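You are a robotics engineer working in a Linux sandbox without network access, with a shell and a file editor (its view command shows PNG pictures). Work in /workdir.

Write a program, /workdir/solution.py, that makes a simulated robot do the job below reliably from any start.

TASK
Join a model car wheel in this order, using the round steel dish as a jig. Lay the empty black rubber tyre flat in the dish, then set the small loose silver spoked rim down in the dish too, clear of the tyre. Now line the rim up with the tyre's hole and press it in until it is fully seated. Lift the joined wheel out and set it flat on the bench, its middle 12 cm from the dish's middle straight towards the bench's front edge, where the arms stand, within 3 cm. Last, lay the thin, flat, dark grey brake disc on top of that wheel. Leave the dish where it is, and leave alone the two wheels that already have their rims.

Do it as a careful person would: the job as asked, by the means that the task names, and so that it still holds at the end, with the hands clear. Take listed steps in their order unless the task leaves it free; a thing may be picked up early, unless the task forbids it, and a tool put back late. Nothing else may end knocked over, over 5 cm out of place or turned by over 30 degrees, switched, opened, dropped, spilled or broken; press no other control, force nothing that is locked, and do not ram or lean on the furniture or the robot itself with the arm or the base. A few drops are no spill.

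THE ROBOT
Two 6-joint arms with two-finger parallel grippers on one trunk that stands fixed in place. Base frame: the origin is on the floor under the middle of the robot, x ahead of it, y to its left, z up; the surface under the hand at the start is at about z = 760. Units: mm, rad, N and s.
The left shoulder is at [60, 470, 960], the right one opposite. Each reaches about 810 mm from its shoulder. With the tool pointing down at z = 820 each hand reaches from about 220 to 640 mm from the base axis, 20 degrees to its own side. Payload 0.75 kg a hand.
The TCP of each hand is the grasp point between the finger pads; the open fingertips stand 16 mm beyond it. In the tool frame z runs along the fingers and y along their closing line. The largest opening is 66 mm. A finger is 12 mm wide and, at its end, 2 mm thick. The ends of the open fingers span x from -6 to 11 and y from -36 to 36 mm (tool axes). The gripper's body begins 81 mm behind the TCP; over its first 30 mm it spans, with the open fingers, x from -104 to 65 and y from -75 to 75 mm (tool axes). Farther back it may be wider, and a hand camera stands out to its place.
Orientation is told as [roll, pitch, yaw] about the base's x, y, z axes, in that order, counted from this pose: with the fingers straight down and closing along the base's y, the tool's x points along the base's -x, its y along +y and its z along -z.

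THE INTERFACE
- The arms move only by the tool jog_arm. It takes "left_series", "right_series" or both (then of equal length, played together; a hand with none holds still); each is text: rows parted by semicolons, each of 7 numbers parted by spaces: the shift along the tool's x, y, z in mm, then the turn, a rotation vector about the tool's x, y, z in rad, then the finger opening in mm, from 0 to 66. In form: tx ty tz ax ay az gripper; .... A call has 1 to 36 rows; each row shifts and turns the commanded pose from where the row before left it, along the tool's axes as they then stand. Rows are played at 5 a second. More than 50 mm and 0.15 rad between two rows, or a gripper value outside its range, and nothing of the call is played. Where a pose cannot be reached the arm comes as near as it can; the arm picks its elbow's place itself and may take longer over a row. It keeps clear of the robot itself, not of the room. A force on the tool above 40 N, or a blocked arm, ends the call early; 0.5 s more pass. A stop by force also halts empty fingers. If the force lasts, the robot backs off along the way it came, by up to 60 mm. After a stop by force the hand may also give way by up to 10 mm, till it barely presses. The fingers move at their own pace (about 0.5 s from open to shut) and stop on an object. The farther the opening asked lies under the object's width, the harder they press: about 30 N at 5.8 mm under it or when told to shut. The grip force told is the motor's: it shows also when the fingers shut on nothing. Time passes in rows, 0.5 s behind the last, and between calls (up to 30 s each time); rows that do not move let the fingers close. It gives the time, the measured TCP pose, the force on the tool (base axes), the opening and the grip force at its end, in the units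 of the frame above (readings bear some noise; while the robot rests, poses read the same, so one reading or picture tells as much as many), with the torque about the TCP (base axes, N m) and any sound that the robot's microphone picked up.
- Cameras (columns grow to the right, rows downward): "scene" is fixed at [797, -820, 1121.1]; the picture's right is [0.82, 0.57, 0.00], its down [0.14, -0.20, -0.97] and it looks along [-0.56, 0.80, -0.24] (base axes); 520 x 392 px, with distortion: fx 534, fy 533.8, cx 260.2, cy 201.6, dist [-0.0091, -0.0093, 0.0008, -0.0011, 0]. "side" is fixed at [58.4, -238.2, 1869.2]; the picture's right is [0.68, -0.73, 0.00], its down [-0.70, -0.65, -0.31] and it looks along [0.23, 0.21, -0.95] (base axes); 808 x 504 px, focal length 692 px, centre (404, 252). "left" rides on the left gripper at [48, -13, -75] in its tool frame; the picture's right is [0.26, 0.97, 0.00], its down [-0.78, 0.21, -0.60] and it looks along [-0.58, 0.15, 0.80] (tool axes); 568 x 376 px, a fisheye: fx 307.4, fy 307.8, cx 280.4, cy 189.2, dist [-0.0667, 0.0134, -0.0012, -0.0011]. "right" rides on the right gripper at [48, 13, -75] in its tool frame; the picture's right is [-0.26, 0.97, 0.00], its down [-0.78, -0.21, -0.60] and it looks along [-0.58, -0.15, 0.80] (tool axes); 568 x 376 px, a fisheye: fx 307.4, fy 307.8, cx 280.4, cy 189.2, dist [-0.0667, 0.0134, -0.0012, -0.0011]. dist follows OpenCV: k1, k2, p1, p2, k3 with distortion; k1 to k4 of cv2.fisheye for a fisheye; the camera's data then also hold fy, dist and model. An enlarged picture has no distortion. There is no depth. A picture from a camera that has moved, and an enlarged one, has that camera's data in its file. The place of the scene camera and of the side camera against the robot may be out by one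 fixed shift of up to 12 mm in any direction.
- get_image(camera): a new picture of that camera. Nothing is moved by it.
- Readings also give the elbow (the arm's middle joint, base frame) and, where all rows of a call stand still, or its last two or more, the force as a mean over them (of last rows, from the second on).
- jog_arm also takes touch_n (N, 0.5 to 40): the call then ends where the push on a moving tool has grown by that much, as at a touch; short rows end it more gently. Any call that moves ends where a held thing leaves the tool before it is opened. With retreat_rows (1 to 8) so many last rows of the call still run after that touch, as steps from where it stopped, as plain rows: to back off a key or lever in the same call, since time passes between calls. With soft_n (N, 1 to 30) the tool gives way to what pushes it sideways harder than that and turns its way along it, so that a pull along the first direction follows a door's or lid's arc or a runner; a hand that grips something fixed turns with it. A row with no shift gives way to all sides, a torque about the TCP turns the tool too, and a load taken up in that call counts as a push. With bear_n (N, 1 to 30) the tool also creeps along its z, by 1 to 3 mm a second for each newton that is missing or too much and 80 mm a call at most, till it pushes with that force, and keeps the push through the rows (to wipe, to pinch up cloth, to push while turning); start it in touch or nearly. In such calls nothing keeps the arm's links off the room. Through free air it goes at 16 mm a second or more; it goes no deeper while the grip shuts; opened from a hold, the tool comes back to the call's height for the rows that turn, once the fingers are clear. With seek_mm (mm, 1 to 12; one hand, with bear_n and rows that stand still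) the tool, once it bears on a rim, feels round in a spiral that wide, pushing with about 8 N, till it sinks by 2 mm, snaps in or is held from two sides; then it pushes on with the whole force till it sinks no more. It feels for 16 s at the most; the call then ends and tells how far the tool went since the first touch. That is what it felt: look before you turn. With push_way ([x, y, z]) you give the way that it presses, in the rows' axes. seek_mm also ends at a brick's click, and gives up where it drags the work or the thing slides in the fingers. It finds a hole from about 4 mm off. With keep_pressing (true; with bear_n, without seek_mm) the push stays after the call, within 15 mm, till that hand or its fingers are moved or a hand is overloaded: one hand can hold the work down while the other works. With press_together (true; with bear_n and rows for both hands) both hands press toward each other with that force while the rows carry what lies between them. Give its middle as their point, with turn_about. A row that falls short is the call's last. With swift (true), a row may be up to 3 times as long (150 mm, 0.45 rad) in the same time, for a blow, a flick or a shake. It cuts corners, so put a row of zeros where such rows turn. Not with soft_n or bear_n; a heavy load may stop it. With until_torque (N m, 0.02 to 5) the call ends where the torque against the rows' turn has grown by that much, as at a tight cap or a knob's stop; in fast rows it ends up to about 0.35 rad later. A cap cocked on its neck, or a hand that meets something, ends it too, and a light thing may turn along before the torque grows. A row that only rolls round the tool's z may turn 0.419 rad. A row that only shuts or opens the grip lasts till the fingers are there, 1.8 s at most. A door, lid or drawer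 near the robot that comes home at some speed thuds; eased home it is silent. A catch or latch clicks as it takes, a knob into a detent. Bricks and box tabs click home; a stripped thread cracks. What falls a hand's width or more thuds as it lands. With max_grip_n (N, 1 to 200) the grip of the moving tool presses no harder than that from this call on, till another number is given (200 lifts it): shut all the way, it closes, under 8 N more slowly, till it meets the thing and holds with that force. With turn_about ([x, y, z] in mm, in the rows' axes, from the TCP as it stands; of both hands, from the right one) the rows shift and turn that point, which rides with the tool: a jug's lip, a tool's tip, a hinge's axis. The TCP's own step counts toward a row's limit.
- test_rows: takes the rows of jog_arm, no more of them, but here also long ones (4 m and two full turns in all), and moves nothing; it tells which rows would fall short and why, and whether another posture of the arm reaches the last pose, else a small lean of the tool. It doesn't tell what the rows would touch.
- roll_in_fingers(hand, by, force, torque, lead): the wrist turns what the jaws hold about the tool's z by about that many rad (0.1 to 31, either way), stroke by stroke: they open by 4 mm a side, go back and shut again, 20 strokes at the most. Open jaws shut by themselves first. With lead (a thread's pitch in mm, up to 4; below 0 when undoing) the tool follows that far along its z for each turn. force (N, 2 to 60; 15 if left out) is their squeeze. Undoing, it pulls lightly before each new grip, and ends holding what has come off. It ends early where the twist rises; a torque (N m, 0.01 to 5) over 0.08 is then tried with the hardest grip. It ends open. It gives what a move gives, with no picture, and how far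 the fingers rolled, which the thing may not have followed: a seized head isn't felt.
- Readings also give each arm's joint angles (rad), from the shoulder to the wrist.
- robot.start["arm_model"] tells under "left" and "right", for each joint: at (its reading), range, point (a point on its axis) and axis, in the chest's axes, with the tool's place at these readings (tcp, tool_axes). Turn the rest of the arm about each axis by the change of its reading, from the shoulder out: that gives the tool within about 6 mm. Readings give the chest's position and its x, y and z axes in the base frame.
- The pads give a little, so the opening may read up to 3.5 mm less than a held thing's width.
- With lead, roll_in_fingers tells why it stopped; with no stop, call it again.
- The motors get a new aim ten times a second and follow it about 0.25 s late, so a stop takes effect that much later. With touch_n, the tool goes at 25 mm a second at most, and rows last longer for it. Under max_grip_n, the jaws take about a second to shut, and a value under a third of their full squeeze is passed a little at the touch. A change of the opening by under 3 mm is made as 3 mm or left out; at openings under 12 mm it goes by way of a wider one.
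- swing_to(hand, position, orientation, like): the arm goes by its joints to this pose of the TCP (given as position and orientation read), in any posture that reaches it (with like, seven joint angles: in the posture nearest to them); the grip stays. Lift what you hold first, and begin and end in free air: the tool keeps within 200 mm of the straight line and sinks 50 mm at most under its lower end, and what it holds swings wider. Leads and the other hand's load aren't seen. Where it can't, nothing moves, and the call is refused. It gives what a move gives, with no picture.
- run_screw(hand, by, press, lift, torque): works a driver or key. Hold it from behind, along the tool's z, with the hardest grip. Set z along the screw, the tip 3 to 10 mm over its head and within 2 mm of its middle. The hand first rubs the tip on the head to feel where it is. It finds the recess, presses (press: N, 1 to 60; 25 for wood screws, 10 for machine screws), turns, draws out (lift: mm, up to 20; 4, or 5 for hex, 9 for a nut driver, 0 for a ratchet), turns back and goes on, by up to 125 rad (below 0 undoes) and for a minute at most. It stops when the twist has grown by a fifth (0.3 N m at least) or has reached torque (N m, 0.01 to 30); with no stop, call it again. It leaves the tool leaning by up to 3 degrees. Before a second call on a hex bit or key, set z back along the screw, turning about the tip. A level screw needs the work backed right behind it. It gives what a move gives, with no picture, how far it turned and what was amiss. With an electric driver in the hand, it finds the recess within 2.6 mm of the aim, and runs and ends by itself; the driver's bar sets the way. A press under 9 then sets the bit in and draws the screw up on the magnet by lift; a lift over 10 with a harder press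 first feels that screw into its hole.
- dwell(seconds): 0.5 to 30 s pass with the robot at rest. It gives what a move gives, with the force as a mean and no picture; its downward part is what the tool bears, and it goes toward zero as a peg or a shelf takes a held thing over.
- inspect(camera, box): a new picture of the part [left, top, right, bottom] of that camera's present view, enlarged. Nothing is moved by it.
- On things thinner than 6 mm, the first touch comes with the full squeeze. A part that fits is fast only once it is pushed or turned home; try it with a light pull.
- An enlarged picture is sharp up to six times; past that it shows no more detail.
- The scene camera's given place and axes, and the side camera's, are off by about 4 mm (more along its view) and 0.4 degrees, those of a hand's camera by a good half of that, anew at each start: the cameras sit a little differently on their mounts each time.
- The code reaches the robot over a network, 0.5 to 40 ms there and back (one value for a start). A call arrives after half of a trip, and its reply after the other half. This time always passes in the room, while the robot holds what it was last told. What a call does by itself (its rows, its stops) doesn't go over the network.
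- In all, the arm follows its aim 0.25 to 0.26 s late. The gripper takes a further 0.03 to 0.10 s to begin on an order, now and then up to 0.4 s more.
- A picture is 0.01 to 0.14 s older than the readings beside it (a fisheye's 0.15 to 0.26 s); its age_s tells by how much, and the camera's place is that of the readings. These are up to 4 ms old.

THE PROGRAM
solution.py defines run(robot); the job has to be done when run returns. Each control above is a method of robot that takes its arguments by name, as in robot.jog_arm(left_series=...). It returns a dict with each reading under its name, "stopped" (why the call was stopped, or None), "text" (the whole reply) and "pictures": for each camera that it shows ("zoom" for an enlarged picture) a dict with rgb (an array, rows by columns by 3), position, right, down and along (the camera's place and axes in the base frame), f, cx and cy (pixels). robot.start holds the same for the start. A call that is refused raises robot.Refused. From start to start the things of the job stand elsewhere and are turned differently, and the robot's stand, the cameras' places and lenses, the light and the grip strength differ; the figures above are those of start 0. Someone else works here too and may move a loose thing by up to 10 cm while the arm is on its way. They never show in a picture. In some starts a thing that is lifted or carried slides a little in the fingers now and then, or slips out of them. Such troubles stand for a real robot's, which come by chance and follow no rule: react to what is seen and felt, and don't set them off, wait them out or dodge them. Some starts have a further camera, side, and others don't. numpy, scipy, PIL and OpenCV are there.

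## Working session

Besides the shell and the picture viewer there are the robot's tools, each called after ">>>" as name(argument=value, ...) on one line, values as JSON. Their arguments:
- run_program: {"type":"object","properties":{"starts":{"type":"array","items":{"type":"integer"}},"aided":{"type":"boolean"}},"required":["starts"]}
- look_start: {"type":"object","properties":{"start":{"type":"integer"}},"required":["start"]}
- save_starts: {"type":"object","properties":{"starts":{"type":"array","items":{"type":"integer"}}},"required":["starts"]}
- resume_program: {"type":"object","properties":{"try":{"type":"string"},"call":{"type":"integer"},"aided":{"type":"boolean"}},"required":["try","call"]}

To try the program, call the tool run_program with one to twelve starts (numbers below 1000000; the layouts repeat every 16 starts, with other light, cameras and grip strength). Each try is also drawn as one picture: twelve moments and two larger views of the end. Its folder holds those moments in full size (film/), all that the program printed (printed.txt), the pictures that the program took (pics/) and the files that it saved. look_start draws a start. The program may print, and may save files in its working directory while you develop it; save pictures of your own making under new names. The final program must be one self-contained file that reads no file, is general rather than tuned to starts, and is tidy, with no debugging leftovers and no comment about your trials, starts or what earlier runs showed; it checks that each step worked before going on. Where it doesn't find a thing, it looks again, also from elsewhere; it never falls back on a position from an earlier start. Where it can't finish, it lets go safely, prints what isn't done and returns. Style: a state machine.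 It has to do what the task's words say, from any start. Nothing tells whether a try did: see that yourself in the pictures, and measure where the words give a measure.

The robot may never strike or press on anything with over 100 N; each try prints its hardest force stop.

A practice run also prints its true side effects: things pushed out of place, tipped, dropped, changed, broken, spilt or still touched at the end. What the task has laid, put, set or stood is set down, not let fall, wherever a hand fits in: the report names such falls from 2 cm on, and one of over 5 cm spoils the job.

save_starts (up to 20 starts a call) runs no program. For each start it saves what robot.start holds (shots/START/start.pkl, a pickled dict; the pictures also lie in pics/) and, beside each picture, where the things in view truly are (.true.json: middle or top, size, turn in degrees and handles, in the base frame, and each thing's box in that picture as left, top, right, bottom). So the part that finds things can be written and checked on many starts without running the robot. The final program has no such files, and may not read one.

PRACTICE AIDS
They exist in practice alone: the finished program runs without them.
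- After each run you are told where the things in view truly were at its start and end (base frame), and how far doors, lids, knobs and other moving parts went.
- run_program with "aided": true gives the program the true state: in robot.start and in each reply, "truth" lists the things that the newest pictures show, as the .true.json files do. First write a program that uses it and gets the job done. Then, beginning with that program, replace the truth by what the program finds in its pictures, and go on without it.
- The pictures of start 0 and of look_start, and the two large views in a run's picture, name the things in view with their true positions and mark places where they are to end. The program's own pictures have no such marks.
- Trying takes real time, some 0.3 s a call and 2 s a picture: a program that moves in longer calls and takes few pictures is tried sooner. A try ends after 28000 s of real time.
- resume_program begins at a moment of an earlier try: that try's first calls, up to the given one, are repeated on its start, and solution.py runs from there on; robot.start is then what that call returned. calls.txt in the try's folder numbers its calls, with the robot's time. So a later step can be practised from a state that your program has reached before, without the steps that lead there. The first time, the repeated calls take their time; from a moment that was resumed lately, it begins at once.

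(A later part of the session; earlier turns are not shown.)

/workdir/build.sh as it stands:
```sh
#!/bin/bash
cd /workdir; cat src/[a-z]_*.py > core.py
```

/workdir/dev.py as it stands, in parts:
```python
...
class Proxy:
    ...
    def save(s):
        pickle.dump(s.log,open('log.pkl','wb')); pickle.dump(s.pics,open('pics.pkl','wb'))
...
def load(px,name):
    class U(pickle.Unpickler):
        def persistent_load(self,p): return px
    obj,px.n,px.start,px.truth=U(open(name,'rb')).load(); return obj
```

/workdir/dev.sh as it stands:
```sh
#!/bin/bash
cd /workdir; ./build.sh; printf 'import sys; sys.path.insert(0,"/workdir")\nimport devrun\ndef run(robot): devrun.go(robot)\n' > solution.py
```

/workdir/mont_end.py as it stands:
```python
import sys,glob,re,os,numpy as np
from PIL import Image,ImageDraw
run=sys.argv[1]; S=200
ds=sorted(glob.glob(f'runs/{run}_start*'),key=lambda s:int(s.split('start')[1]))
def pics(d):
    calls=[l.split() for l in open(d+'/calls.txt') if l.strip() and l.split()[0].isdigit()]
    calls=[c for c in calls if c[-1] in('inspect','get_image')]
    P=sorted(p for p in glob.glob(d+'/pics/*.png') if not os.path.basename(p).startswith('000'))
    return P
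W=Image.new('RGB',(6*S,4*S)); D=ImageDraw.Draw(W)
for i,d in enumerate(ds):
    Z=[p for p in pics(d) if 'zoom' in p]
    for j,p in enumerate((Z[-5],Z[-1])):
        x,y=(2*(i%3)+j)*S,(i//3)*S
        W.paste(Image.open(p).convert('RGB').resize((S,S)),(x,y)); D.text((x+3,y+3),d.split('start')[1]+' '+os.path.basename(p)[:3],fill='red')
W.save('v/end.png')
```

>>> run_program(starts=[208,209,210,211,212,213,218,219,220,221,222,223])

```text
start 208: the program ran to its end; ended at 266 s after 204 calls; force stops 0; side effects: none; picture: runs/024_start208/film.png
truly, at the start (base frame, mm): front model tyre middle [421.0, 143.0, 765.0], turned 175.0 degrees; steel parts dish middle [478.0, -18.0, 768.0], turned -90.0 degrees; front silver model wheel middle [390.0, 100.0, 764.0], turned -90.0 degrees; bench front strip top [315.0, 50.0, 760.0], turned -90.0 degrees; grey brake disc middle [325.0, -181.0, 762.0], turned 89.0 degrees; steel tweezers middle [456.0, -250.0, 764.0], turned -90.0 degrees; tweezers leaf middle [451.0, -250.0, 763.0], turned to -0.0 degrees (shut 0.0, open 4.0); red cabin tub middle [506.0, 102.0, 771.0], turned -70.0 degrees; black chassis pan middle [667.0, -105.0, 770.0], turned -90.0 degrees; small clear bag middle [630.0, 38.0, 763.0]; red car seat middle [625.0, 251.0, 771.0], turned -150.0 degrees; red headlamp cover pair middle [658.0, 25.0, 761.0], turned -99.0 degrees; grey sanding stick middle [465.0, 450.0, 762.0], turned -86.0 degrees; instruction sheet middle [704.0, -237.0, 760.0], its own corners [[576.0, -146.0, 760.0], [575.0, -328.0, 760.0], [832.0, -329.0, 760.0], [833.0, -147.0, 760.0]], 100% lying open; model engine middle [718.0, -107.0, 774.0], turned -90.0 degrees; left-hand red intake duct middle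 [647.0, 215.0, 765.0], turned -52.0 degrees
truly, at the end (base frame, mm): front model tyre middle [354.0, -17.0, 765.0], turned 141.0 degrees; steel parts dish middle [473.0, -16.0, 768.0], turned -91.0 degrees; front silver model wheel middle [354.0, -17.0, 765.0], turned -107.0 degrees; bench front strip top [315.0, 50.0, 760.0], turned -90.0 degrees; grey brake disc middle [355.0, -16.0, 771.0], turned 99.0 degrees; tweezers leaf middle [451.0, -250.0, 763.0], turned to -0.0 degrees (shut 0.0, open 4.0); grey sanding stick middle [465.0, 450.0, 762.0], turned -86.0 degrees; steel tweezers middle [456.0, -250.0, 764.0], turned -90.0 degrees; kit box lid middle [595.0, -432.0, 780.0], turned 0.0 degrees; red cabin tub middle [506.0, 102.0, 771.0], turned -70.0 degrees; red car seat middle [625.0, 251.0, 771.0], turned -150.0 degrees; left-hand red intake duct middle [647.0, 215.0, 765.0], turned -52.0 degrees; steel paint stirrer middle [532.0, 628.0, 761.0], turned 0.0 degrees; clear window piece middle [438.0, -689.0, 767.0], turned -170.0 degrees; blue decal card middle [675.0, 425.0, 760.0], turned -90.0 degrees; race number decal middle [681.0, 411.0, 761.0], turned -90.0 degrees
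truly, parts that move: tweezers leaf turns from 0 (shut) to 4 (open) degrees: -0 at the start, -0 to -0 on the way, -0 at the end
Setback: the tyre isn't where it was
Done.

start 209: the program ran to its end; ended at 246 s after 201 calls; force stops 0; side effects: none; picture: runs/024_start209/film.png
truly, at the start (base frame, mm): front model tyre middle [284.0, 70.0, 765.0], turned -80.0 degrees; steel parts dish middle [490.0, -72.0, 768.0], turned -90.0 degrees; front silver model wheel middle [390.0, 100.0, 764.0], turned -90.0 degrees; bench front strip top [315.0, 50.0, 760.0], turned -90.0 degrees; grey brake disc middle [436.0, -157.0, 762.0], turned 32.0 degrees; red cabin tub middle [506.0, 102.0, 771.0], turned -70.0 degrees; tweezers leaf middle [451.0, -250.0, 763.0], turned to -0.0 degrees (shut 0.0, open 4.0); steel tweezers middle [456.0, -250.0, 764.0], turned -90.0 degrees; red car seat middle [625.0, 251.0, 771.0], turned -150.0 degrees; left-hand red intake duct middle [647.0, 215.0, 765.0], turned -52.0 degrees; small clear bag middle [630.0, 38.0, 763.0]; grey sanding stick middle [465.0, 450.0, 762.0], turned -86.0 degrees; red headlamp cover pair middle [658.0, 25.0, 761.0], turned -99.0 degrees; right-hand red intake duct middle [691.0, 251.0, 766.0], turned -64.0 degrees; toothpick middle [698.0, 86.0, 761.0], turned -100.0 degrees; red roof panel middle [706.0, 235.0, 761.0], turned -90.0 degrees
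truly, at the end (base frame, mm): front model tyre middle [368.0, -73.0, 765.0], turned -99.0 degrees; steel parts dish middle [486.0, -73.0, 768.0], turned -91.0 degrees; front silver model wheel middle [368.0, -73.0, 765.0], turned -100.0 degrees; bench front strip top [315.0, 50.0, 760.0], turned -90.0 degrees; grey brake disc middle [369.0, -75.0, 771.0], turned 44.0 degrees; tweezers leaf middle [451.0, -250.0, 763.0], turned to -0.0 degrees (shut 0.0, open 4.0); steel tweezers middle [456.0, -250.0, 764.0], turned -90.0 degrees; grey sanding stick middle [465.0, 450.0, 762.0], turned -86.0 degrees; kit box lid middle [595.0, -432.0, 780.0], turned 0.0 degrees; red car seat middle [625.0, 251.0, 771.0], turned -150.0 degrees; red cabin tub middle [506.0, 102.0, 771.0], turned -70.0 degrees; steel paint stirrer middle [532.0, 628.0, 761.0], turned 0.0 degrees; left-hand red intake duct middle [647.0, 215.0, 765.0], turned -52.0 degrees; blue decal card middle [675.0, 425.0, 760.0], turned -90.0 degrees; race number decal middle [681.0, 411.0, 761.0], turned -90.0 degrees; open kit box middle [385.0, -715.0, 784.0], turned 180.0 degrees
truly, parts that move: tweezers leaf turns from 0 (shut) to 4 (open) degrees: -0 at the start, -0 to -0 on the way, -0 at the end
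Setback: the tyre isn't where it was
Done.

start 210: the program ran to its end; ended at 244 s after 201 calls; force stops 0; side effects: none; picture: runs/024_start210/film.png
truly, at the start (base frame, mm): front model tyre middle [378.0, -34.0, 765.0], turned -149.0 degrees; steel parts dish middle [486.0, -30.0, 768.0], turned -90.0 degrees; front silver model wheel middle [390.0, 100.0, 764.0], turned -90.0 degrees; bench front strip top [315.0, 50.0, 760.0], turned -90.0 degrees; grey brake disc middle [386.0, -180.0, 762.0], turned 62.0 degrees; steel tweezers middle [456.0, -250.0, 764.0], turned -90.0 degrees; tweezers leaf middle [451.0, -250.0, 763.0], turned to -0.0 degrees (shut 0.0, open 4.0); red cabin tub middle [506.0, 102.0, 771.0], turned -70.0 degrees; red car seat middle [625.0, 251.0, 771.0], turned -150.0 degrees; small clear bag middle [630.0, 38.0, 763.0]; black chassis pan middle [667.0, -105.0, 770.0], turned -90.0 degrees; left-hand red intake duct middle [647.0, 215.0, 765.0], turned -52.0 degrees; red headlamp cover pair middle [658.0, 25.0, 761.0], turned -99.0 degrees
truly, at the end (base frame, mm): front model tyre middle [359.0, -31.0, 765.0], turned -147.0 degrees; steel parts dish middle [479.0, -31.0, 768.0], turned -90.0 degrees; front silver model wheel middle [359.0, -31.0, 765.0], turned -96.0 degrees; bench front strip top [315.0, 50.0, 760.0], turned -90.0 degrees; grey brake disc middle [359.0, -31.0, 771.0], turned 74.0 degrees; tweezers leaf middle [451.0, -250.0, 763.0], turned to -0.0 degrees (shut 0.0, open 4.0); steel tweezers middle [456.0, -250.0, 764.0], turned -90.0 degrees; grey sanding stick middle [465.0, 450.0, 762.0], turned -86.0 degrees; kit box lid middle [595.0, -432.0, 780.0], turned 0.0 degrees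; red cabin tub middle [506.0, 102.0, 771.0], turned -70.0 degrees; red car seat middle [625.0, 251.0, 771.0], turned -150.0 degrees; steel paint stirrer middle [532.0, 628.0, 761.0], turned 0.0 degrees; left-hand red intake duct middle [647.0, 215.0, 765.0], turned -52.0 degrees; blue decal card middle [675.0, 425.0, 760.0], turned -90.0 degrees; open kit box middle [385.0, -715.0, 784.0], turned 180.0 degrees; yellow cement brush middle [551.0, 656.0, 763.0], turned 3.0 degrees
truly, parts that move: tweezers leaf turns from 0 (shut) to 4 (open) degrees: -0 at the start, -0 to -0 on the way, -0 at the end
Done.

start 211: the program ran to its end; ended at 242 s after 192 calls; force stops 1, the hardest at 40 N; side effects: none; picture: runs/024_start211/film.png
truly, at the start (base frame, mm): front model tyre middle [397.0, 60.0, 765.0], turned -180.0 degrees; steel parts dish middle [482.0, -41.0, 768.0], turned -90.0 degrees; front silver model wheel middle [390.0, 100.0, 764.0], turned -90.0 degrees; bench front strip top [315.0, 50.0, 760.0], turned -90.0 degrees; grey brake disc middle [346.0, -178.0, 762.0], turned -23.0 degrees; red cabin tub middle [506.0, 102.0, 771.0], turned -70.0 degrees; steel tweezers middle [456.0, -250.0, 764.0], turned -90.0 degrees; tweezers leaf middle [451.0, -250.0, 763.0], turned to -0.0 degrees (shut 0.0, open 4.0); small clear bag middle [630.0, 38.0, 763.0]; red car seat middle [625.0, 251.0, 771.0], turned -150.0 degrees; left-hand red intake duct middle [647.0, 215.0, 765.0], turned -52.0 degrees; red headlamp cover pair middle [658.0, 25.0, 761.0], turned -99.0 degrees; black chassis pan middle [667.0, -105.0, 770.0], turned -90.0 degrees; grey sanding stick middle [465.0, 450.0, 762.0], turned -86.0 degrees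; red dashboard middle [693.0, 16.0, 769.0], turned -169.0 degrees
truly, at the end (base frame, mm): front model tyre middle [364.0, -44.0, 765.0], turned 177.0 degrees; steel parts dish middle [482.0, -44.0, 768.0], turned -92.0 degrees; front silver model wheel middle [364.0, -44.0, 765.0], turned -96.0 degrees; bench front strip top [315.0, 50.0, 760.0], turned -90.0 degrees; grey brake disc middle [364.0, -44.0, 771.0], turned -15.0 degrees; tweezers leaf middle [451.0, -250.0, 763.0], turned to -0.0 degrees (shut 0.0, open 4.0); steel tweezers middle [456.0, -250.0, 764.0], turned -90.0 degrees; grey sanding stick middle [465.0, 450.0, 762.0], turned -86.0 degrees; kit box lid middle [595.0, -432.0, 780.0], turned 0.0 degrees; red cabin tub middle [506.0, 102.0, 771.0], turned -70.0 degrees; red car seat middle [625.0, 251.0, 771.0], turned -150.0 degrees; left-hand red intake duct middle [647.0, 215.0, 765.0], turned -52.0 degrees; steel paint stirrer middle [532.0, 628.0, 761.0], turned 0.0 degrees; blue decal card middle [675.0, 425.0, 760.0], turned -90.0 degrees; race number decal middle [681.0, 411.0, 761.0], turned -90.0 degrees; open kit box middle [385.0, -715.0, 784.0], turned 180.0 degrees
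truly, parts that move: tweezers leaf turns from 0 (shut) to 4 (open) degrees: -0 at the start, -0 to -0 on the way, -0 at the end
Done.

start 212: the program ran to its end; ended at 241 s after 193 calls; force stops 0; side effects: none; picture: runs/024_start212/film.png
truly, at the start (base frame, mm): front model tyre middle [352.0, 19.0, 765.0], turned -127.0 degrees; steel parts dish middle [473.0, -11.0, 768.0], turned -90.0 degrees; front silver model wheel middle [390.0, 100.0, 764.0], turned -90.0 degrees; bench front strip top [315.0, 50.0, 760.0], turned -90.0 degrees; grey brake disc middle [347.0, -200.0, 762.0], turned 117.0 degrees; tweezers leaf middle [451.0, -250.0, 763.0], turned to -0.0 degrees (shut 0.0, open 4.0); steel tweezers middle [456.0, -250.0, 764.0], turned -90.0 degrees; red cabin tub middle [506.0, 102.0, 771.0], turned -70.0 degrees; red car seat middle [625.0, 251.0, 771.0], turned -150.0 degrees; left-hand red intake duct middle [647.0, 215.0, 765.0], turned -52.0 degrees; small clear bag middle [630.0, 38.0, 763.0]; grey sanding stick middle [465.0, 450.0, 762.0], turned -86.0 degrees; kit box lid middle [595.0, -432.0, 780.0], turned 0.0 degrees; red headlamp cover pair middle [658.0, 25.0, 761.0], turned -99.0 degrees; black chassis pan middle [667.0, -105.0, 770.0], turned -90.0 degrees; right-hand red intake duct middle [691.0, 251.0, 766.0], turned -64.0 degrees
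truly, at the end (base frame, mm): front model tyre middle [352.0, -16.0, 765.0], turned -126.0 degrees; steel parts dish middle [471.0, -17.0, 768.0], turned -87.0 degrees; front silver model wheel middle [352.0, -16.0, 765.0], turned -95.0 degrees; bench front strip top [315.0, 50.0, 760.0], turned -90.0 degrees; grey brake disc middle [352.0, -14.0, 771.0], turned 131.0 degrees; tweezers leaf middle [451.0, -250.0, 763.0], turned to -0.0 degrees (shut 0.0, open 4.0); steel tweezers middle [456.0, -250.0, 764.0], turned -90.0 degrees; grey sanding stick middle [465.0, 450.0, 762.0], turned -86.0 degrees; kit box lid middle [595.0, -432.0, 780.0], turned 0.0 degrees; red cabin tub middle [506.0, 102.0, 771.0], turned -70.0 degrees; red car seat middle [625.0, 251.0, 771.0], turned -150.0 degrees; left-hand red intake duct middle [647.0, 215.0, 765.0], turned -52.0 degrees; clear window piece middle [438.0, -689.0, 767.0], turned -170.0 degrees; steel paint stirrer middle [532.0, 628.0, 761.0], turned 0.0 degrees; blue decal card middle [675.0, 425.0, 760.0], turned -90.0 degrees; open kit box middle [385.0, -715.0, 784.0], turned 180.0 degrees
truly, parts that move: tweezers leaf turns from 0 (shut) to 4 (open) degrees: -0 at the start, -0 to -0 on the way, -0 at the end
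Done.

start 213: the program ran to its end; ended at 260 s after 197 calls; force stops 0; side effects: none; picture: runs/024_start213/film.png
truly, at the start (base frame, mm): front model tyre middle [352.0, 95.0, 765.0], turned 88.0 degrees; steel parts dish middle [475.0, 29.0, 768.0], turned -90.0 degrees; front silver model wheel middle [390.0, 200.0, 764.0], turned -90.0 degrees; bench front strip top [315.0, 150.0, 760.0], turned -90.0 degrees; grey brake disc middle [411.0, -92.0, 762.0], turned -162.0 degrees; tweezers leaf middle [452.0, -150.0, 763.0], turned to -0.0 degrees (shut 0.0, open 4.0); steel tweezers middle [456.0, -150.0, 764.0], turned -90.0 degrees; red cabin tub middle [506.0, 203.0, 771.0], turned -70.0 degrees; kit box lid middle [595.0, -332.0, 780.0], turned 0.0 degrees; black chassis pan middle [667.0, -5.0, 770.0], turned -90.0 degrees; instruction sheet middle [704.0, -137.0, 760.0], its own corners [[576.0, -46.0, 760.0], [575.0, -228.0, 760.0], [832.0, -228.0, 760.0], [833.0, -47.0, 760.0]], 100% lying open; red car seat middle [625.0, 351.0, 771.0], turned -150.0 degrees; small clear bag middle [630.0, 138.0, 763.0]; left-hand red intake duct middle [647.0, 315.0, 765.0], turned -52.0 degrees; model engine middle [718.0, -7.0, 774.0], turned -90.0 degrees; grey sanding stick middle [465.0, 550.0, 762.0], turned -86.0 degrees
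truly, at the end (base frame, mm): front model tyre middle [351.0, 30.0, 765.0], turned 84.0 degrees; steel parts dish middle [470.0, 30.0, 768.0], turned -91.0 degrees; front silver model wheel middle [351.0, 30.0, 765.0], turned -104.0 degrees; bench front strip top [315.0, 150.0, 760.0], turned -90.0 degrees; grey brake disc middle [351.0, 31.0, 771.0], turned -151.0 degrees; red cabin tub middle [506.0, 203.0, 771.0], turned -70.0 degrees; tweezers leaf middle [452.0, -150.0, 763.0], turned to -0.0 degrees (shut 0.0, open 4.0); grey sanding stick middle [465.0, 550.0, 762.0], turned -86.0 degrees; steel tweezers middle [456.0, -150.0, 764.0], turned -90.0 degrees; kit box lid middle [595.0, -332.0, 780.0], turned 0.0 degrees; clear window piece middle [438.0, -589.0, 767.0], turned -170.0 degrees; open kit box middle [385.0, -615.0, 784.0], turned -180.0 degrees; red car seat middle [625.0, 351.0, 771.0], turned -150.0 degrees; red body shell middle [345.0, -660.0, 782.0], turned -92.0 degrees; rear model tyre middle [413.0, -637.0, 767.0], turned -90.0 degrees; left-hand red intake duct middle [647.0, 315.0, 765.0], turned -52.0 degrees
truly, parts that move: tweezers leaf turns from 0 (shut) to 4 (open) degrees: -0 at the start, -0 to -0 on the way, -0 at the end
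Done.

start 218: the program ran to its end; ended at 260 s after 195 calls; force stops 0; side effects: none; picture: runs/024_start218/film.png
truly, at the start (base frame, mm): front model tyre middle [306.0, 134.0, 765.0], turned -36.0 degrees; steel parts dish middle [466.0, 49.0, 768.0], turned -90.0 degrees; front silver model wheel middle [390.0, 200.0, 764.0], turned -90.0 degrees; bench front strip top [315.0, 150.0, 760.0], turned -90.0 degrees; grey brake disc middle [399.0, -153.0, 762.0], turned 67.0 degrees; red cabin tub middle [506.0, 202.0, 771.0], turned -70.0 degrees; tweezers leaf middle [451.0, -150.0, 763.0], turned to -0.0 degrees (shut 0.0, open 4.0); steel tweezers middle [456.0, -150.0, 764.0], turned -90.0 degrees; red car seat middle [625.0, 351.0, 771.0], turned -150.0 degrees; left-hand red intake duct middle [647.0, 315.0, 765.0], turned -52.0 degrees; small clear bag middle [630.0, 138.0, 763.0]; grey sanding stick middle [465.0, 550.0, 762.0], turned -86.0 degrees; red headlamp cover pair middle [658.0, 125.0, 761.0], turned -99.0 degrees; right-hand red intake duct middle [691.0, 351.0, 766.0], turned -64.0 degrees; toothpick middle [698.0, 186.0, 761.0], turned -100.0 degrees; red roof panel middle [706.0, 335.0, 761.0], turned -90.0 degrees
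truly, at the end (base frame, mm): front model tyre middle [341.0, 51.0, 765.0], turned -39.0 degrees; steel parts dish middle [459.0, 54.0, 768.0], turned -89.0 degrees; front silver model wheel middle [341.0, 51.0, 765.0], turned -99.0 degrees; bench front strip top [315.0, 150.0, 760.0], turned -90.0 degrees; grey brake disc middle [342.0, 53.0, 771.0], turned 78.0 degrees; tweezers leaf middle [451.0, -150.0, 763.0], turned to -0.0 degrees (shut 0.0, open 4.0); red cabin tub middle [506.0, 202.0, 771.0], turned -70.0 degrees; grey sanding stick middle [465.0, 550.0, 762.0], turned -86.0 degrees; steel tweezers middle [456.0, -150.0, 764.0], turned -90.0 degrees; kit box lid middle [595.0, -332.0, 780.0], turned 0.0 degrees; clear window piece middle [438.0, -589.0, 767.0], turned -170.0 degrees; open kit box middle [385.0, -615.0, 784.0], turned 180.0 degrees; red body shell middle [345.0, -661.0, 782.0], turned -92.0 degrees; red car seat middle [625.0, 351.0, 771.0], turned -150.0 degrees; left-hand red intake duct middle [647.0, 315.0, 765.0], turned -52.0 degrees; rear silver model wheel middle [451.0, -660.0, 767.0], turned -90.0 degrees
truly, parts that move: tweezers leaf turns from 0 (shut) to 4 (open) degrees: -0 at the start, -0 to -0 on the way, -0 at the end
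Done.

start 219: the program ran to its end; ended at 291 s after 223 calls; force stops 0; side effects: none; picture: runs/024_start219/film.png
truly, at the start (base frame, mm): front model tyre middle [418.0, -16.0, 765.0], turned 4.0 degrees; steel parts dish middle [538.0, -13.0, 768.0], turned -90.0 degrees; front silver model wheel middle [440.0, 150.0, 764.0], turned -90.0 degrees; bench front strip top [365.0, 100.0, 760.0], turned -90.0 degrees; grey brake disc middle [342.0, -112.0, 762.0], turned -14.0 degrees; tweezers leaf middle [501.0, -200.0, 763.0], turned to -0.0 degrees (shut 0.0, open 4.0); steel tweezers middle [506.0, -200.0, 764.0], turned -90.0 degrees; red cabin tub middle [556.0, 152.0, 771.0], turned -70.0 degrees; kit box lid middle [645.0, -382.0, 780.0], turned 0.0 degrees; black chassis pan middle [717.0, -55.0, 770.0], turned -90.0 degrees; small clear bag middle [680.0, 88.0, 763.0]; instruction sheet middle [754.0, -187.0, 760.0], its own corners [[626.0, -96.0, 760.0], [625.0, -278.0, 760.0], [882.0, -279.0, 760.0], [883.0, -97.0, 760.0]], 100% lying open; red headlamp cover pair middle [708.0, 75.0, 761.0], turned -99.0 degrees; red car seat middle [675.0, 301.0, 771.0], turned -150.0 degrees
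truly, at the end (base frame, mm): front model tyre middle [411.0, -16.0, 765.0], turned 4.0 degrees; steel parts dish middle [531.0, -16.0, 768.0], turned -89.0 degrees; front silver model wheel middle [411.0, -16.0, 765.0], turned -105.0 degrees; bench front strip top [365.0, 100.0, 760.0], turned -90.0 degrees; grey brake disc middle [411.0, -17.0, 771.0], turned -15.0 degrees; tweezers leaf middle [501.0, -200.0, 763.0], turned to -0.0 degrees (shut 0.0, open 4.0); steel tweezers middle [506.0, -200.0, 764.0], turned -90.0 degrees; grey sanding stick middle [515.0, 500.0, 762.0], turned -86.0 degrees; kit box lid middle [645.0, -382.0, 780.0], turned 0.0 degrees; red cabin tub middle [556.0, 152.0, 771.0], turned -70.0 degrees; clear window piece middle [488.0, -639.0, 767.0], turned -170.0 degrees; open kit box middle [435.0, -665.0, 784.0], turned 180.0 degrees; red car seat middle [675.0, 301.0, 771.0], turned -150.0 degrees; red body shell middle [395.0, -711.0, 782.0], turned -92.0 degrees; rear model tyre middle [463.0, -687.0, 767.0], turned -90.0 degrees; rear silver model wheel middle [501.0, -710.0, 767.0], turned -90.0 degrees
truly, parts that move: tweezers leaf turns from 0 (shut) to 4 (open) degrees: -0 at the start, -0 to -0 on the way, -0 at the end
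Done.

start 220: the program ran to its end; ended at 240 s after 192 calls; force stops 0; side effects: none; picture: runs/024_start220/film.png
truly, at the start (base frame, mm): front model tyre middle [351.0, 3.0, 765.0], turned 110.0 degrees; steel parts dish middle [489.0, -39.0, 768.0], turned -90.0 degrees; front silver model wheel middle [390.0, 100.0, 764.0], turned -90.0 degrees; bench front strip top [315.0, 50.0, 760.0], turned -90.0 degrees; grey brake disc middle [334.0, -204.0, 762.0], turned 90.0 degrees; red cabin tub middle [506.0, 102.0, 771.0], turned -70.0 degrees; steel tweezers middle [456.0, -250.0, 764.0], turned -90.0 degrees; tweezers leaf middle [451.0, -250.0, 763.0], turned to -0.0 degrees (shut 0.0, open 4.0); red car seat middle [625.0, 251.0, 771.0], turned -150.0 degrees; small clear bag middle [630.0, 38.0, 763.0]; left-hand red intake duct middle [647.0, 215.0, 765.0], turned -52.0 degrees; red headlamp cover pair middle [658.0, 25.0, 761.0], turned -99.0 degrees; toothpick middle [698.0, 86.0, 761.0], turned -100.0 degrees; toothpick middle [687.0, 30.0, 766.0], turned -171.0 degrees; right-hand red intake duct middle [691.0, 251.0, 766.0], turned -64.0 degrees; grey sanding stick middle [465.0, 450.0, 762.0], turned -86.0 degrees
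truly, at the end (base frame, mm): front model tyre middle [367.0, -37.0, 765.0], turned 106.0 degrees; steel parts dish middle [486.0, -39.0, 768.0], turned -90.0 degrees; front silver model wheel middle [367.0, -37.0, 765.0], turned -98.0 degrees; bench front strip top [315.0, 50.0, 760.0], turned -90.0 degrees; grey brake disc middle [368.0, -38.0, 771.0], turned 102.0 degrees; tweezers leaf middle [451.0, -250.0, 763.0], turned to -0.0 degrees (shut 0.0, open 4.0); steel tweezers middle [456.0, -250.0, 764.0], turned -90.0 degrees; grey sanding stick middle [465.0, 450.0, 762.0], turned -86.0 degrees; kit box lid middle [595.0, -432.0, 780.0], turned 0.0 degrees; red cabin tub middle [506.0, 102.0, 771.0], turned -70.0 degrees; red car seat middle [625.0, 251.0, 771.0], turned -150.0 degrees; clear window piece middle [438.0, -689.0, 767.0], turned -170.0 degrees; left-hand red intake duct middle [647.0, 215.0, 765.0], turned -52.0 degrees; steel paint stirrer middle [532.0, 628.0, 761.0], turned 0.0 degrees; open kit box middle [385.0, -715.0, 784.0], turned 180.0 degrees; blue decal card middle [675.0, 425.0, 760.0], turned -90.0 degrees
truly, parts that move: tweezers leaf turns from 0 (shut) to 4 (open) degrees: -0 at the start, -0 to -0 on the way, -0 at the end
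Done.

start 221: the program ran to its end; ended at 420 s after 310 calls; force stops 0; side effects: none; picture: runs/024_start221/film.png
truly, at the start (base frame, mm): front model tyre middle [359.0, -5.0, 765.0], turned -35.0 degrees; steel parts dish middle [481.0, -21.0, 768.0], turned -90.0 degrees; front silver model wheel middle [390.0, 150.0, 764.0], turned -90.0 degrees; bench front strip top [315.0, 100.0, 760.0], turned -90.0 degrees; grey brake disc middle [380.0, 35.0, 762.0], turned 164.0 degrees; steel tweezers middle [456.0, -200.0, 764.0], turned -90.0 degrees; tweezers leaf middle [452.0, -200.0, 763.0], turned to -0.0 degrees (shut 0.0, open 4.0); red cabin tub middle [506.0, 153.0, 771.0], turned -70.0 degrees; red car seat middle [625.0, 301.0, 771.0], turned -150.0 degrees; left-hand red intake duct middle [647.0, 265.0, 765.0], turned -52.0 degrees; black chassis pan middle [667.0, -55.0, 770.0], turned -90.0 degrees; small clear bag middle [630.0, 88.0, 763.0]; grey sanding stick middle [465.0, 500.0, 762.0], turned -86.0 degrees; kit box lid middle [595.0, -382.0, 780.0], turned 0.0 degrees; red headlamp cover pair middle [658.0, 76.0, 761.0], turned -99.0 degrees; instruction sheet middle [704.0, -187.0, 760.0], its own corners [[576.0, -96.0, 760.0], [575.0, -278.0, 760.0], [832.0, -278.0, 760.0], [833.0, -97.0, 760.0]], 100% lying open
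truly, at the end (base frame, mm): front model tyre middle [363.0, -26.0, 765.0], turned -57.0 degrees; steel parts dish middle [482.0, -25.0, 768.0], turned -91.0 degrees; front silver model wheel middle [363.0, -26.0, 765.0], turned -108.0 degrees; bench front strip top [315.0, 100.0, 760.0], turned -90.0 degrees; grey brake disc middle [362.0, -26.0, 771.0], turned 159.0 degrees; tweezers leaf middle [452.0, -200.0, 763.0], turned to -0.0 degrees (shut 0.0, open 4.0); steel tweezers middle [456.0, -200.0, 764.0], turned -90.0 degrees; grey sanding stick middle [465.0, 500.0, 762.0], turned -86.0 degrees; kit box lid middle [595.0, -382.0, 780.0], turned 0.0 degrees; red cabin tub middle [506.0, 153.0, 771.0], turned -70.0 degrees; red car seat middle [625.0, 301.0, 771.0], turned -150.0 degrees; clear window piece middle [438.0, -639.0, 767.0], turned -170.0 degrees; open kit box middle [385.0, -665.0, 784.0], turned -180.0 degrees; left-hand red intake duct middle [647.0, 265.0, 765.0], turned -52.0 degrees; red body shell middle [345.0, -710.0, 782.0], turned -92.0 degrees; rear silver model wheel middle [413.0, -687.0, 767.0], turned -90.0 degrees
truly, parts that move: tweezers leaf turns from 0 (shut) to 4 (open) degrees: -0 at the start, -0 to -0 on the way, -0 at the end
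Setback: the tyre isn't where it was
Setback: the rim isn't clear of the tyre
Setback: the fingers missed the disc
Setback: the fingers missed the disc
Setback: stopped in row 4 (left hand): the held thing left the tool; the commanded pose is now the measured one
Done.

start 222: the program ran to its end; ended at 246 s after 198 calls; force stops 0; side effects: none; picture: runs/024_start222/film.png
truly, at the start (base frame, mm): front model tyre middle [379.0, -73.0, 765.0], turned 150.0 degrees; steel parts dish middle [470.0, -60.0, 768.0], turned -90.0 degrees; front silver model wheel middle [390.0, 100.0, 764.0], turned -90.0 degrees; bench front strip top [315.0, 50.0, 760.0], turned -90.0 degrees; grey brake disc middle [429.0, -231.0, 762.0], turned 13.0 degrees; steel tweezers middle [456.0, -250.0, 764.0], turned -90.0 degrees; tweezers leaf middle [451.0, -250.0, 763.0], turned to -0.0 degrees (shut 0.0, open 4.0); red cabin tub middle [506.0, 102.0, 771.0], turned -70.0 degrees; black chassis pan middle [667.0, -105.0, 770.0], turned -90.0 degrees; kit box lid middle [595.0, -432.0, 780.0], turned 0.0 degrees; small clear bag middle [630.0, 38.0, 763.0]; instruction sheet middle [704.0, -237.0, 760.0], its own corners [[576.0, -146.0, 760.0], [575.0, -328.0, 760.0], [832.0, -329.0, 760.0], [833.0, -147.0, 760.0]], 100% lying open; red car seat middle [625.0, 251.0, 771.0], turned -150.0 degrees; model engine middle [718.0, -107.0, 774.0], turned -90.0 degrees; left-hand red intake duct middle [647.0, 215.0, 765.0], turned -52.0 degrees; red headlamp cover pair middle [658.0, 25.0, 761.0], turned -99.0 degrees
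truly, at the end (base frame, mm): front model tyre middle [346.0, -62.0, 765.0], turned 151.0 degrees; steel parts dish middle [466.0, -62.0, 768.0], turned -90.0 degrees; front silver model wheel middle [346.0, -62.0, 765.0], turned -99.0 degrees; bench front strip top [315.0, 50.0, 760.0], turned -90.0 degrees; grey brake disc middle [347.0, -62.0, 771.0], turned 35.0 degrees; tweezers leaf middle [451.0, -250.0, 763.0], turned to -0.0 degrees (shut 0.0, open 4.0); steel tweezers middle [456.0, -250.0, 764.0], turned -90.0 degrees; grey sanding stick middle [465.0, 450.0, 762.0], turned -86.0 degrees; kit box lid middle [595.0, -432.0, 780.0], turned 0.0 degrees; red cabin tub middle [506.0, 102.0, 771.0], turned -70.0 degrees; red car seat middle [625.0, 251.0, 771.0], turned -150.0 degrees; clear window piece middle [438.0, -689.0, 767.0], turned -170.0 degrees; left-hand red intake duct middle [647.0, 215.0, 765.0], turned -52.0 degrees; blue decal card middle [675.0, 425.0, 760.0], turned -90.0 degrees; open kit box middle [385.0, -715.0, 784.0], turned 180.0 degrees; race number decal middle [681.0, 411.0, 761.0], turned -90.0 degrees
truly, parts that move: tweezers leaf turns from 0 (shut) to 4 (open) degrees: -0 at the start, -0 to -0 on the way, -0 at the end
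Setback: the tyre isn't where it was
Done.

start 223: the program ran to its end; ended at 248 s after 193 calls; force stops 0; side effects: none; picture: runs/024_start223/film.png
truly, at the start (base frame, mm): front model tyre middle [394.0, 119.0, 765.0], turned -143.0 degrees; steel parts dish middle [487.0, 33.0, 768.0], turned -90.0 degrees; front silver model wheel middle [390.0, 200.0, 764.0], turned -90.0 degrees; bench front strip top [315.0, 150.0, 760.0], turned -90.0 degrees; grey brake disc middle [368.0, -89.0, 762.0], turned -88.0 degrees; tweezers leaf middle [452.0, -150.0, 763.0], turned to -0.0 degrees (shut 0.0, open 4.0); steel tweezers middle [456.0, -150.0, 764.0], turned -90.0 degrees; red cabin tub middle [506.0, 203.0, 771.0], turned -70.0 degrees; small clear bag middle [630.0, 138.0, 763.0]; kit box lid middle [595.0, -332.0, 780.0], turned 0.0 degrees; red car seat middle [625.0, 351.0, 771.0], turned -150.0 degrees; black chassis pan middle [667.0, -5.0, 770.0], turned -90.0 degrees; red headlamp cover pair middle [658.0, 126.0, 761.0], turned -99.0 degrees; left-hand red intake duct middle [647.0, 315.0, 765.0], turned -52.0 degrees; instruction sheet middle [704.0, -137.0, 760.0], its own corners [[576.0, -46.0, 760.0], [575.0, -228.0, 760.0], [832.0, -228.0, 760.0], [833.0, -47.0, 760.0]], 100% lying open; red dashboard middle [693.0, 116.0, 769.0], turned -169.0 degrees
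truly, at the end (base frame, mm): front model tyre middle [366.0, 30.0, 765.0], turned -148.0 degrees; steel parts dish middle [483.0, 31.0, 768.0], turned -91.0 degrees; front silver model wheel middle [366.0, 30.0, 765.0], turned -105.0 degrees; bench front strip top [315.0, 150.0, 760.0], turned -90.0 degrees; grey brake disc middle [368.0, 32.0, 771.0], turned -75.0 degrees; tweezers leaf middle [452.0, -150.0, 763.0], turned to -0.0 degrees (shut 0.0, open 4.0); red cabin tub middle [506.0, 203.0, 771.0], turned -70.0 degrees; steel tweezers middle [456.0, -150.0, 764.0], turned -90.0 degrees; grey sanding stick middle [465.0, 550.0, 762.0], turned -86.0 degrees; kit box lid middle [595.0, -332.0, 780.0], turned 0.0 degrees; clear window piece middle [438.0, -589.0, 767.0], turned -170.0 degrees; open kit box middle [385.0, -615.0, 784.0], turned -180.0 degrees; red body shell middle [345.0, -660.0, 782.0], turned -92.0 degrees; rear silver model wheel middle [413.0, -637.0, 767.0], turned -90.0 degrees; rear model tyre middle [413.0, -637.0, 767.0], turned -90.0 degrees; red car seat middle [625.0, 351.0, 771.0], turned -150.0 degrees
truly, parts that move: tweezers leaf turns from 0 (shut) to 4 (open) degrees: -0 at the start, -0 to -0 on the way, -0 at the end
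Done.
```

```bash
cd /workdir && python3 mont_end.py 024 && python3 - <<'EOF'
import json,glob,os,numpy as np
from PIL import Image,ImageDraw
P=[p for p in sorted(glob.glob('runs/024_start221/pics/*.png')) if int(os.path.basename(p)[:3])>52]
print(len(P))
S=150;C=9
for k,part in enumerate((P[:45],P[45:])):
    W=Image.new('RGB',(C*S,((len(part)+C-1)//C)*S)); D=ImageDraw.Draw(W)
    for i,p in enumerate(part):
        x,y=(i%C)*S,(i//C)*S; im=Image.open(p).convert('RGB'); W.paste(im.resize((S,S)),(x,y)); t=os.path.basename(p)[:-4]
        if 'zoom' in p:
            j=json.load(open(p[:-4]+'.json')); o=np.array(j['position']); A=np.stack([j['right'],j['down'],j['along']],1)
            r=A@np.array([(im.size[0]/2-j['cx'])/j['f'],(im.size[1]/2-j['cy'])/j['f'],1]); q=(o+r*(765-o[2])/r[2]); t=t[:3]+' %d %d'%(q[0],q[1])
        D.text((x+3,y+3),t,fill='red')
    W.save(f'v/s221_{k}.png')
EOF
```

```text
69
```

View /workdir/v/s221_0.png

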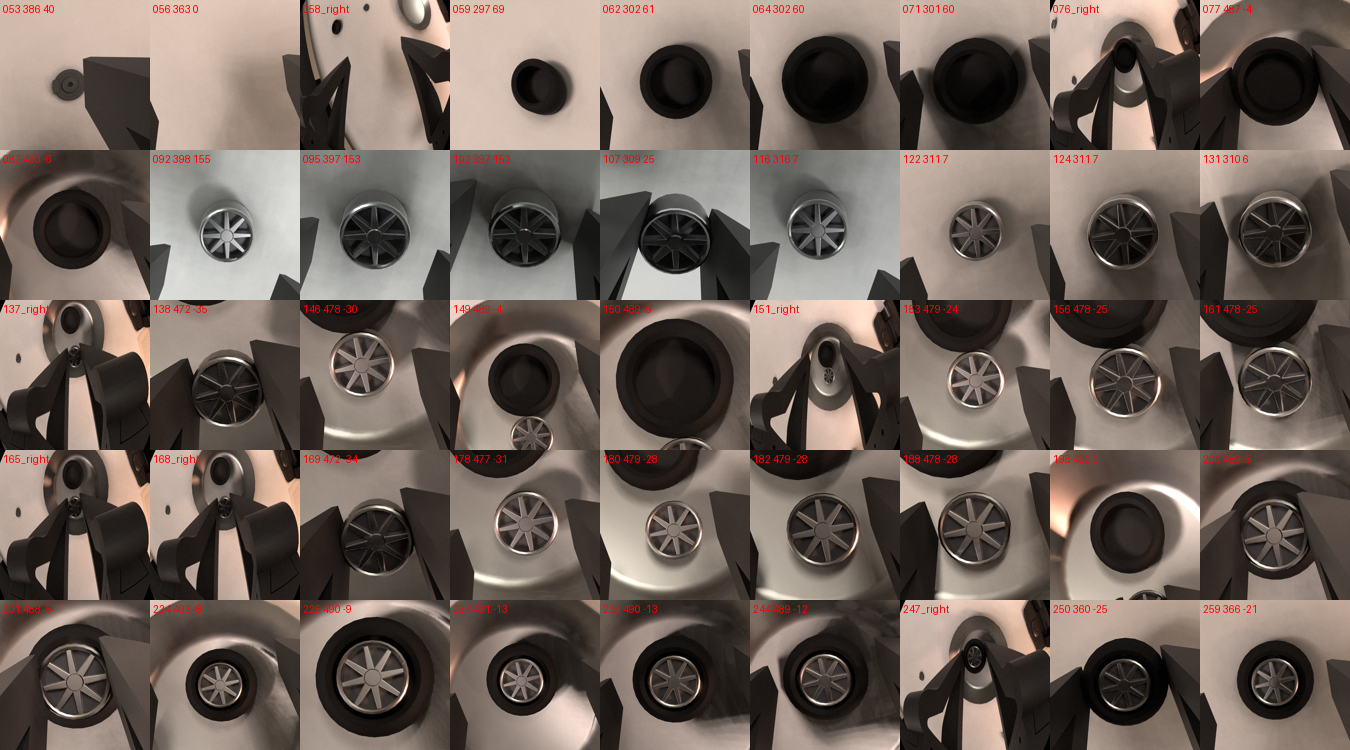

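View /workdir/v/s221_1.png

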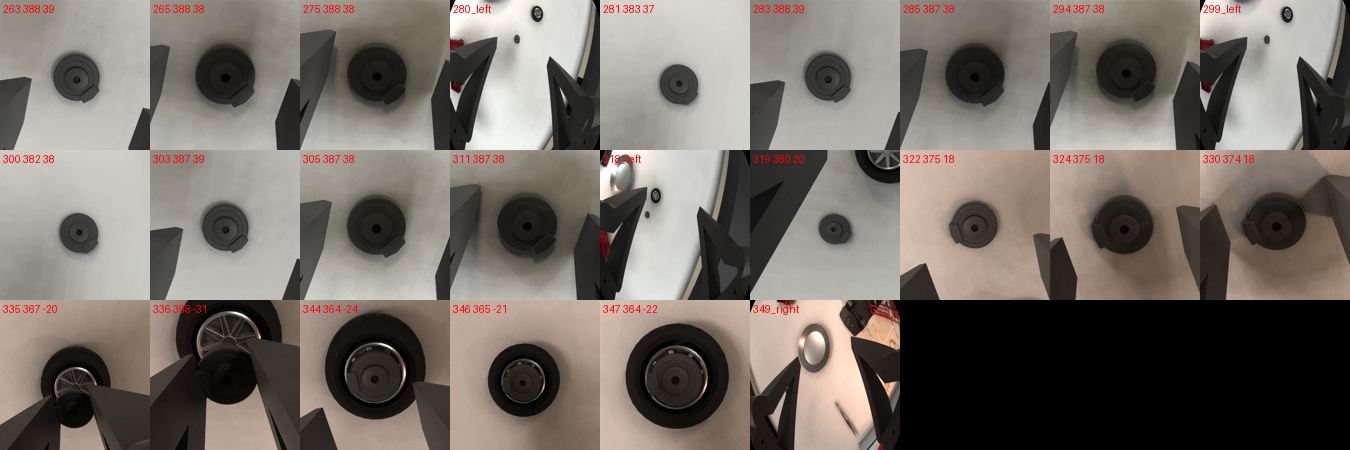

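View /workdir/v/end.png

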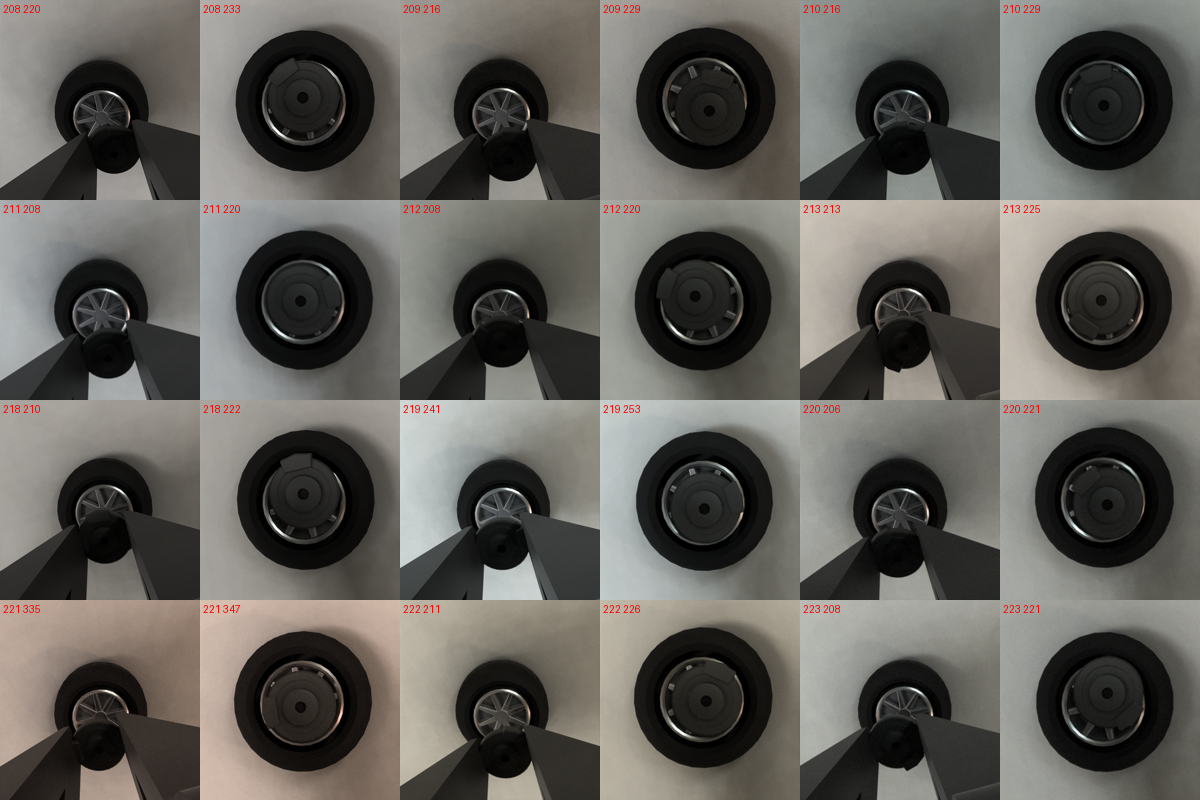

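```bash
cd /workdir && cp solution.py final_024.py && ./dev.sh && cat solution.py && cat tr.py
```

```text
import sys; sys.path.insert(0,"/workdir")
import devrun
def run(robot): devrun.go(robot)
import pickle,sys,numpy as np
from core import *
np.set_printoptions(precision=1,suppress=True,linewidth=200)
d,a,b=sys.argv[1],int(sys.argv[2]),int(sys.argv[3])
for e in pickle.load(open('runs/%s/log.pkl'%d,'rb')):
    if a<=e['n']<=b:
        T=e['truth']; c=lambda k:np.array(T[k]['centre'])
        if e['name']=='jog_arm':
            s='left' if 'left_series' in e['kw'] else 'right'; r=e['r']; p,R=read_pose(r,s)
            print(e['n'],'tip',p+tip_offset(R),'F',r[s+'_force'],'w',r[s+'_grip_width'],'rows',e['kw'][s+'_series'].count(';')+1,'| rim',c('rim'),T['rim'].get('tilt'),'tyre',c('tyre')[:2],T['tyre'].get('tilt'),'dish',c('dish')[:2],r.get('heard') or '')
        else: print(e['n'],e['name'],'| rim',c('rim'),T['rim'].get('tilt'),'tyre',c('tyre')[:2],T['tyre'].get('tilt'),'dish',c('dish')[:2])
```

>>> run_program(starts=[221], aided=true)

```text
start 221: the program ran to its end; ended at 300 s after 219 calls; force stops 0; side effects: none; picture: runs/025_start221/film.png
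truly, at the start (base frame, mm): front model tyre middle [359.0, -5.0, 765.0], turned -35.0 degrees; steel parts dish middle [481.0, -21.0, 768.0], turned -90.0 degrees; front silver model wheel middle [390.0, 150.0, 764.0], turned -90.0 degrees; bench front strip top [315.0, 100.0, 760.0], turned -90.0 degrees; grey brake disc middle [380.0, 35.0, 762.0], turned 164.0 degrees; steel tweezers middle [456.0, -200.0, 764.0], turned -90.0 degrees; tweezers leaf middle [452.0, -200.0, 763.0], turned to -0.0 degrees (shut 0.0, open 4.0); red cabin tub middle [506.0, 153.0, 771.0], turned -70.0 degrees; red car seat middle [625.0, 301.0, 771.0], turned -150.0 degrees; left-hand red intake duct middle [647.0, 265.0, 765.0], turned -52.0 degrees; black chassis pan middle [667.0, -55.0, 770.0], turned -90.0 degrees; small clear bag middle [630.0, 88.0, 763.0]; grey sanding stick middle [465.0, 500.0, 762.0], turned -86.0 degrees; kit box lid middle [595.0, -382.0, 780.0], turned 0.0 degrees; red headlamp cover pair middle [658.0, 76.0, 761.0], turned -99.0 degrees; instruction sheet middle [704.0, -187.0, 760.0], its own corners [[576.0, -96.0, 760.0], [575.0, -278.0, 760.0], [832.0, -278.0, 760.0], [833.0, -97.0, 760.0]], 100% lying open
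truly, at the end (base frame, mm): front model tyre middle [359.0, -22.0, 765.0], turned -36.0 degrees; steel parts dish middle [477.0, -23.0, 768.0], turned -91.0 degrees; front silver model wheel middle [359.0, -22.0, 765.0], turned -104.0 degrees; bench front strip top [315.0, 100.0, 760.0], turned -90.0 degrees; grey brake disc middle [358.0, -24.0, 771.0], turned 167.0 degrees; tweezers leaf middle [452.0, -200.0, 763.0], turned to -0.0 degrees (shut 0.0, open 4.0); grey sanding stick middle [465.0, 500.0, 762.0], turned -86.0 degrees; steel tweezers middle [456.0, -200.0, 764.0], turned -90.0 degrees; kit box lid middle [595.0, -382.0, 780.0], turned 0.0 degrees; red cabin tub middle [506.0, 153.0, 771.0], turned -70.0 degrees; red car seat middle [625.0, 301.0, 771.0], turned -150.0 degrees; clear window piece middle [438.0, -639.0, 767.0], turned -170.0 degrees; open kit box middle [385.0, -665.0, 784.0], turned -180.0 degrees; left-hand red intake duct middle [647.0, 265.0, 765.0], turned -52.0 degrees; red body shell middle [345.0, -710.0, 782.0], turned -92.0 degrees; rear silver model wheel middle [413.0, -687.0, 767.0], turned -90.0 degrees
truly, parts that move: tweezers leaf turns from 0 (shut) to 4 (open) degrees: -0 at the start, -0 to -0 on the way, -0 at the end
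Setback: the tyre isn't where it was
Done.
```

```bash
cd /workdir && grep -n "" runs/024_start221/calls.txt | cut -d: -f2 | sed -n '224,285p' | tr '\n' ';'; echo; cat runs/024_start221/pics/275_zoom.json; echo; grep -h -A12 "STATE lay_disc" runs/025_start221/log.txt | cut -c1-150; python3 - <<'EOF'
from PIL import Image
W=Image.new('RGB',(1200,400))
for i,p in enumerate(['275','294','311']): W.paste(Image.open(f'/workdir/runs/024_start221/pics/{p}_zoom.png').convert('RGB').resize((400,400)).point(lambda v:min(255,int(255*(v/255)**.6))),(400*i,0))
W.save('/workdir/v/m.png')
EOF
```

```text
224 288.6 s jog_arm;225 290.9 s jog_arm;226 291.0 s inspect;227 294.6 s jog_arm;228 299.7 s jog_arm;229 299.7 s inspect;230 301.8 s jog_arm;231 301.8 s inspect;232 303.9 s jog_arm;233 304.8 s jog_arm;234 305.8 s jog_arm;235 306.7 s jog_arm;236 307.6 s jog_arm;237 309.6 s jog_arm;238 310.7 s jog_arm;239 312.4 s jog_arm;240 312.4 s inspect;241 314.0 s jog_arm;242 315.5 s jog_arm;243 317.8 s jog_arm;244 320.4 s jog_arm;245 320.4 s get_image;246 320.6 s inspect;247 323.8 s jog_arm;248 323.9 s inspect;249 326.1 s jog_arm;250 326.1 s inspect;251 328.4 s jog_arm;252 329.3 s jog_arm;253 330.3 s jog_arm;254 331.2 s jog_arm;255 333.1 s jog_arm;256 334.3 s jog_arm;257 336.1 s jog_arm;258 336.1 s inspect;259 337.7 s jog_arm;260 339.9 s jog_arm;261 342.2 s jog_arm;262 344.8 s jog_arm;263 344.8 s get_image;264 345.0 s inspect;265 348.3 s jog_arm;266 348.4 s inspect;267 350.8 s jog_arm;268 350.8 s inspect;269 353.2 s jog_arm;270 354.1 s jog_arm;271 356.3 s jog_arm;272 357.4 s jog_arm;273 359.4 s jog_arm;274 359.4 s inspect;275 361.6 s jog_arm;276 363.6 s jog_arm;277 365.3 s jog_arm;278 367.0 s jog_arm;279 369.3 s jog_arm;280 369.4 s get_image;281 369.6 s inspect;282 374.5 s jog_arm;283 380.0 s jog_arm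;284 380.1 s inspect;285 382.7 s jog_arm;
{"position": [408.1, 5.0, 853.2], "right": [-0.8364, -0.5481, 0.0101], "down": [-0.4504, 0.6978, 0.5569], "along": [-0.3123, 0.4613, -0.8305], "f": 1657.6, "cx": 338.6, "cy": 584.8, "age_s": 0.195}
[190] STATE lay_disc
[193]    measure disc [-0.0 0.2 0.0] 0.80 1.00
[195]    measure disc [-0.0 0.4 0.0] 0.82 1.00
[198]     sink 0.43 0.43 40.07
[198]   down [1.1 -1.2 0.4] [5.0 40.0 14.0 -0.0 -3.0 -7.0]
[200]    measure disc [-0.3 0.0 0.0] 0.70 1.00
[201]   grip disc 11.90
[205]    measure band [0.5 -0.2 0.0] 0.36
[206]    measure bore [0.0 1.2 0.0] 1.10
[209]     sink -1.01 -1.01 25.54
[209]   down [-0.4 -0.6 -1.0] [-1.0 26.0 7.0 -0.0 -2.0 2.0]
[213]    measure bore [-0.8 -2.5 0.0] 0.95
[213]   truth disc rim-tyre [0.0 0.0 0.0] disc-tyre [-1.0 -2.0 6.0] tyre-dish [-118.0 1.0 -3.0] dish [477.0 -23.0 768.0] tilt (0 0 0)
```

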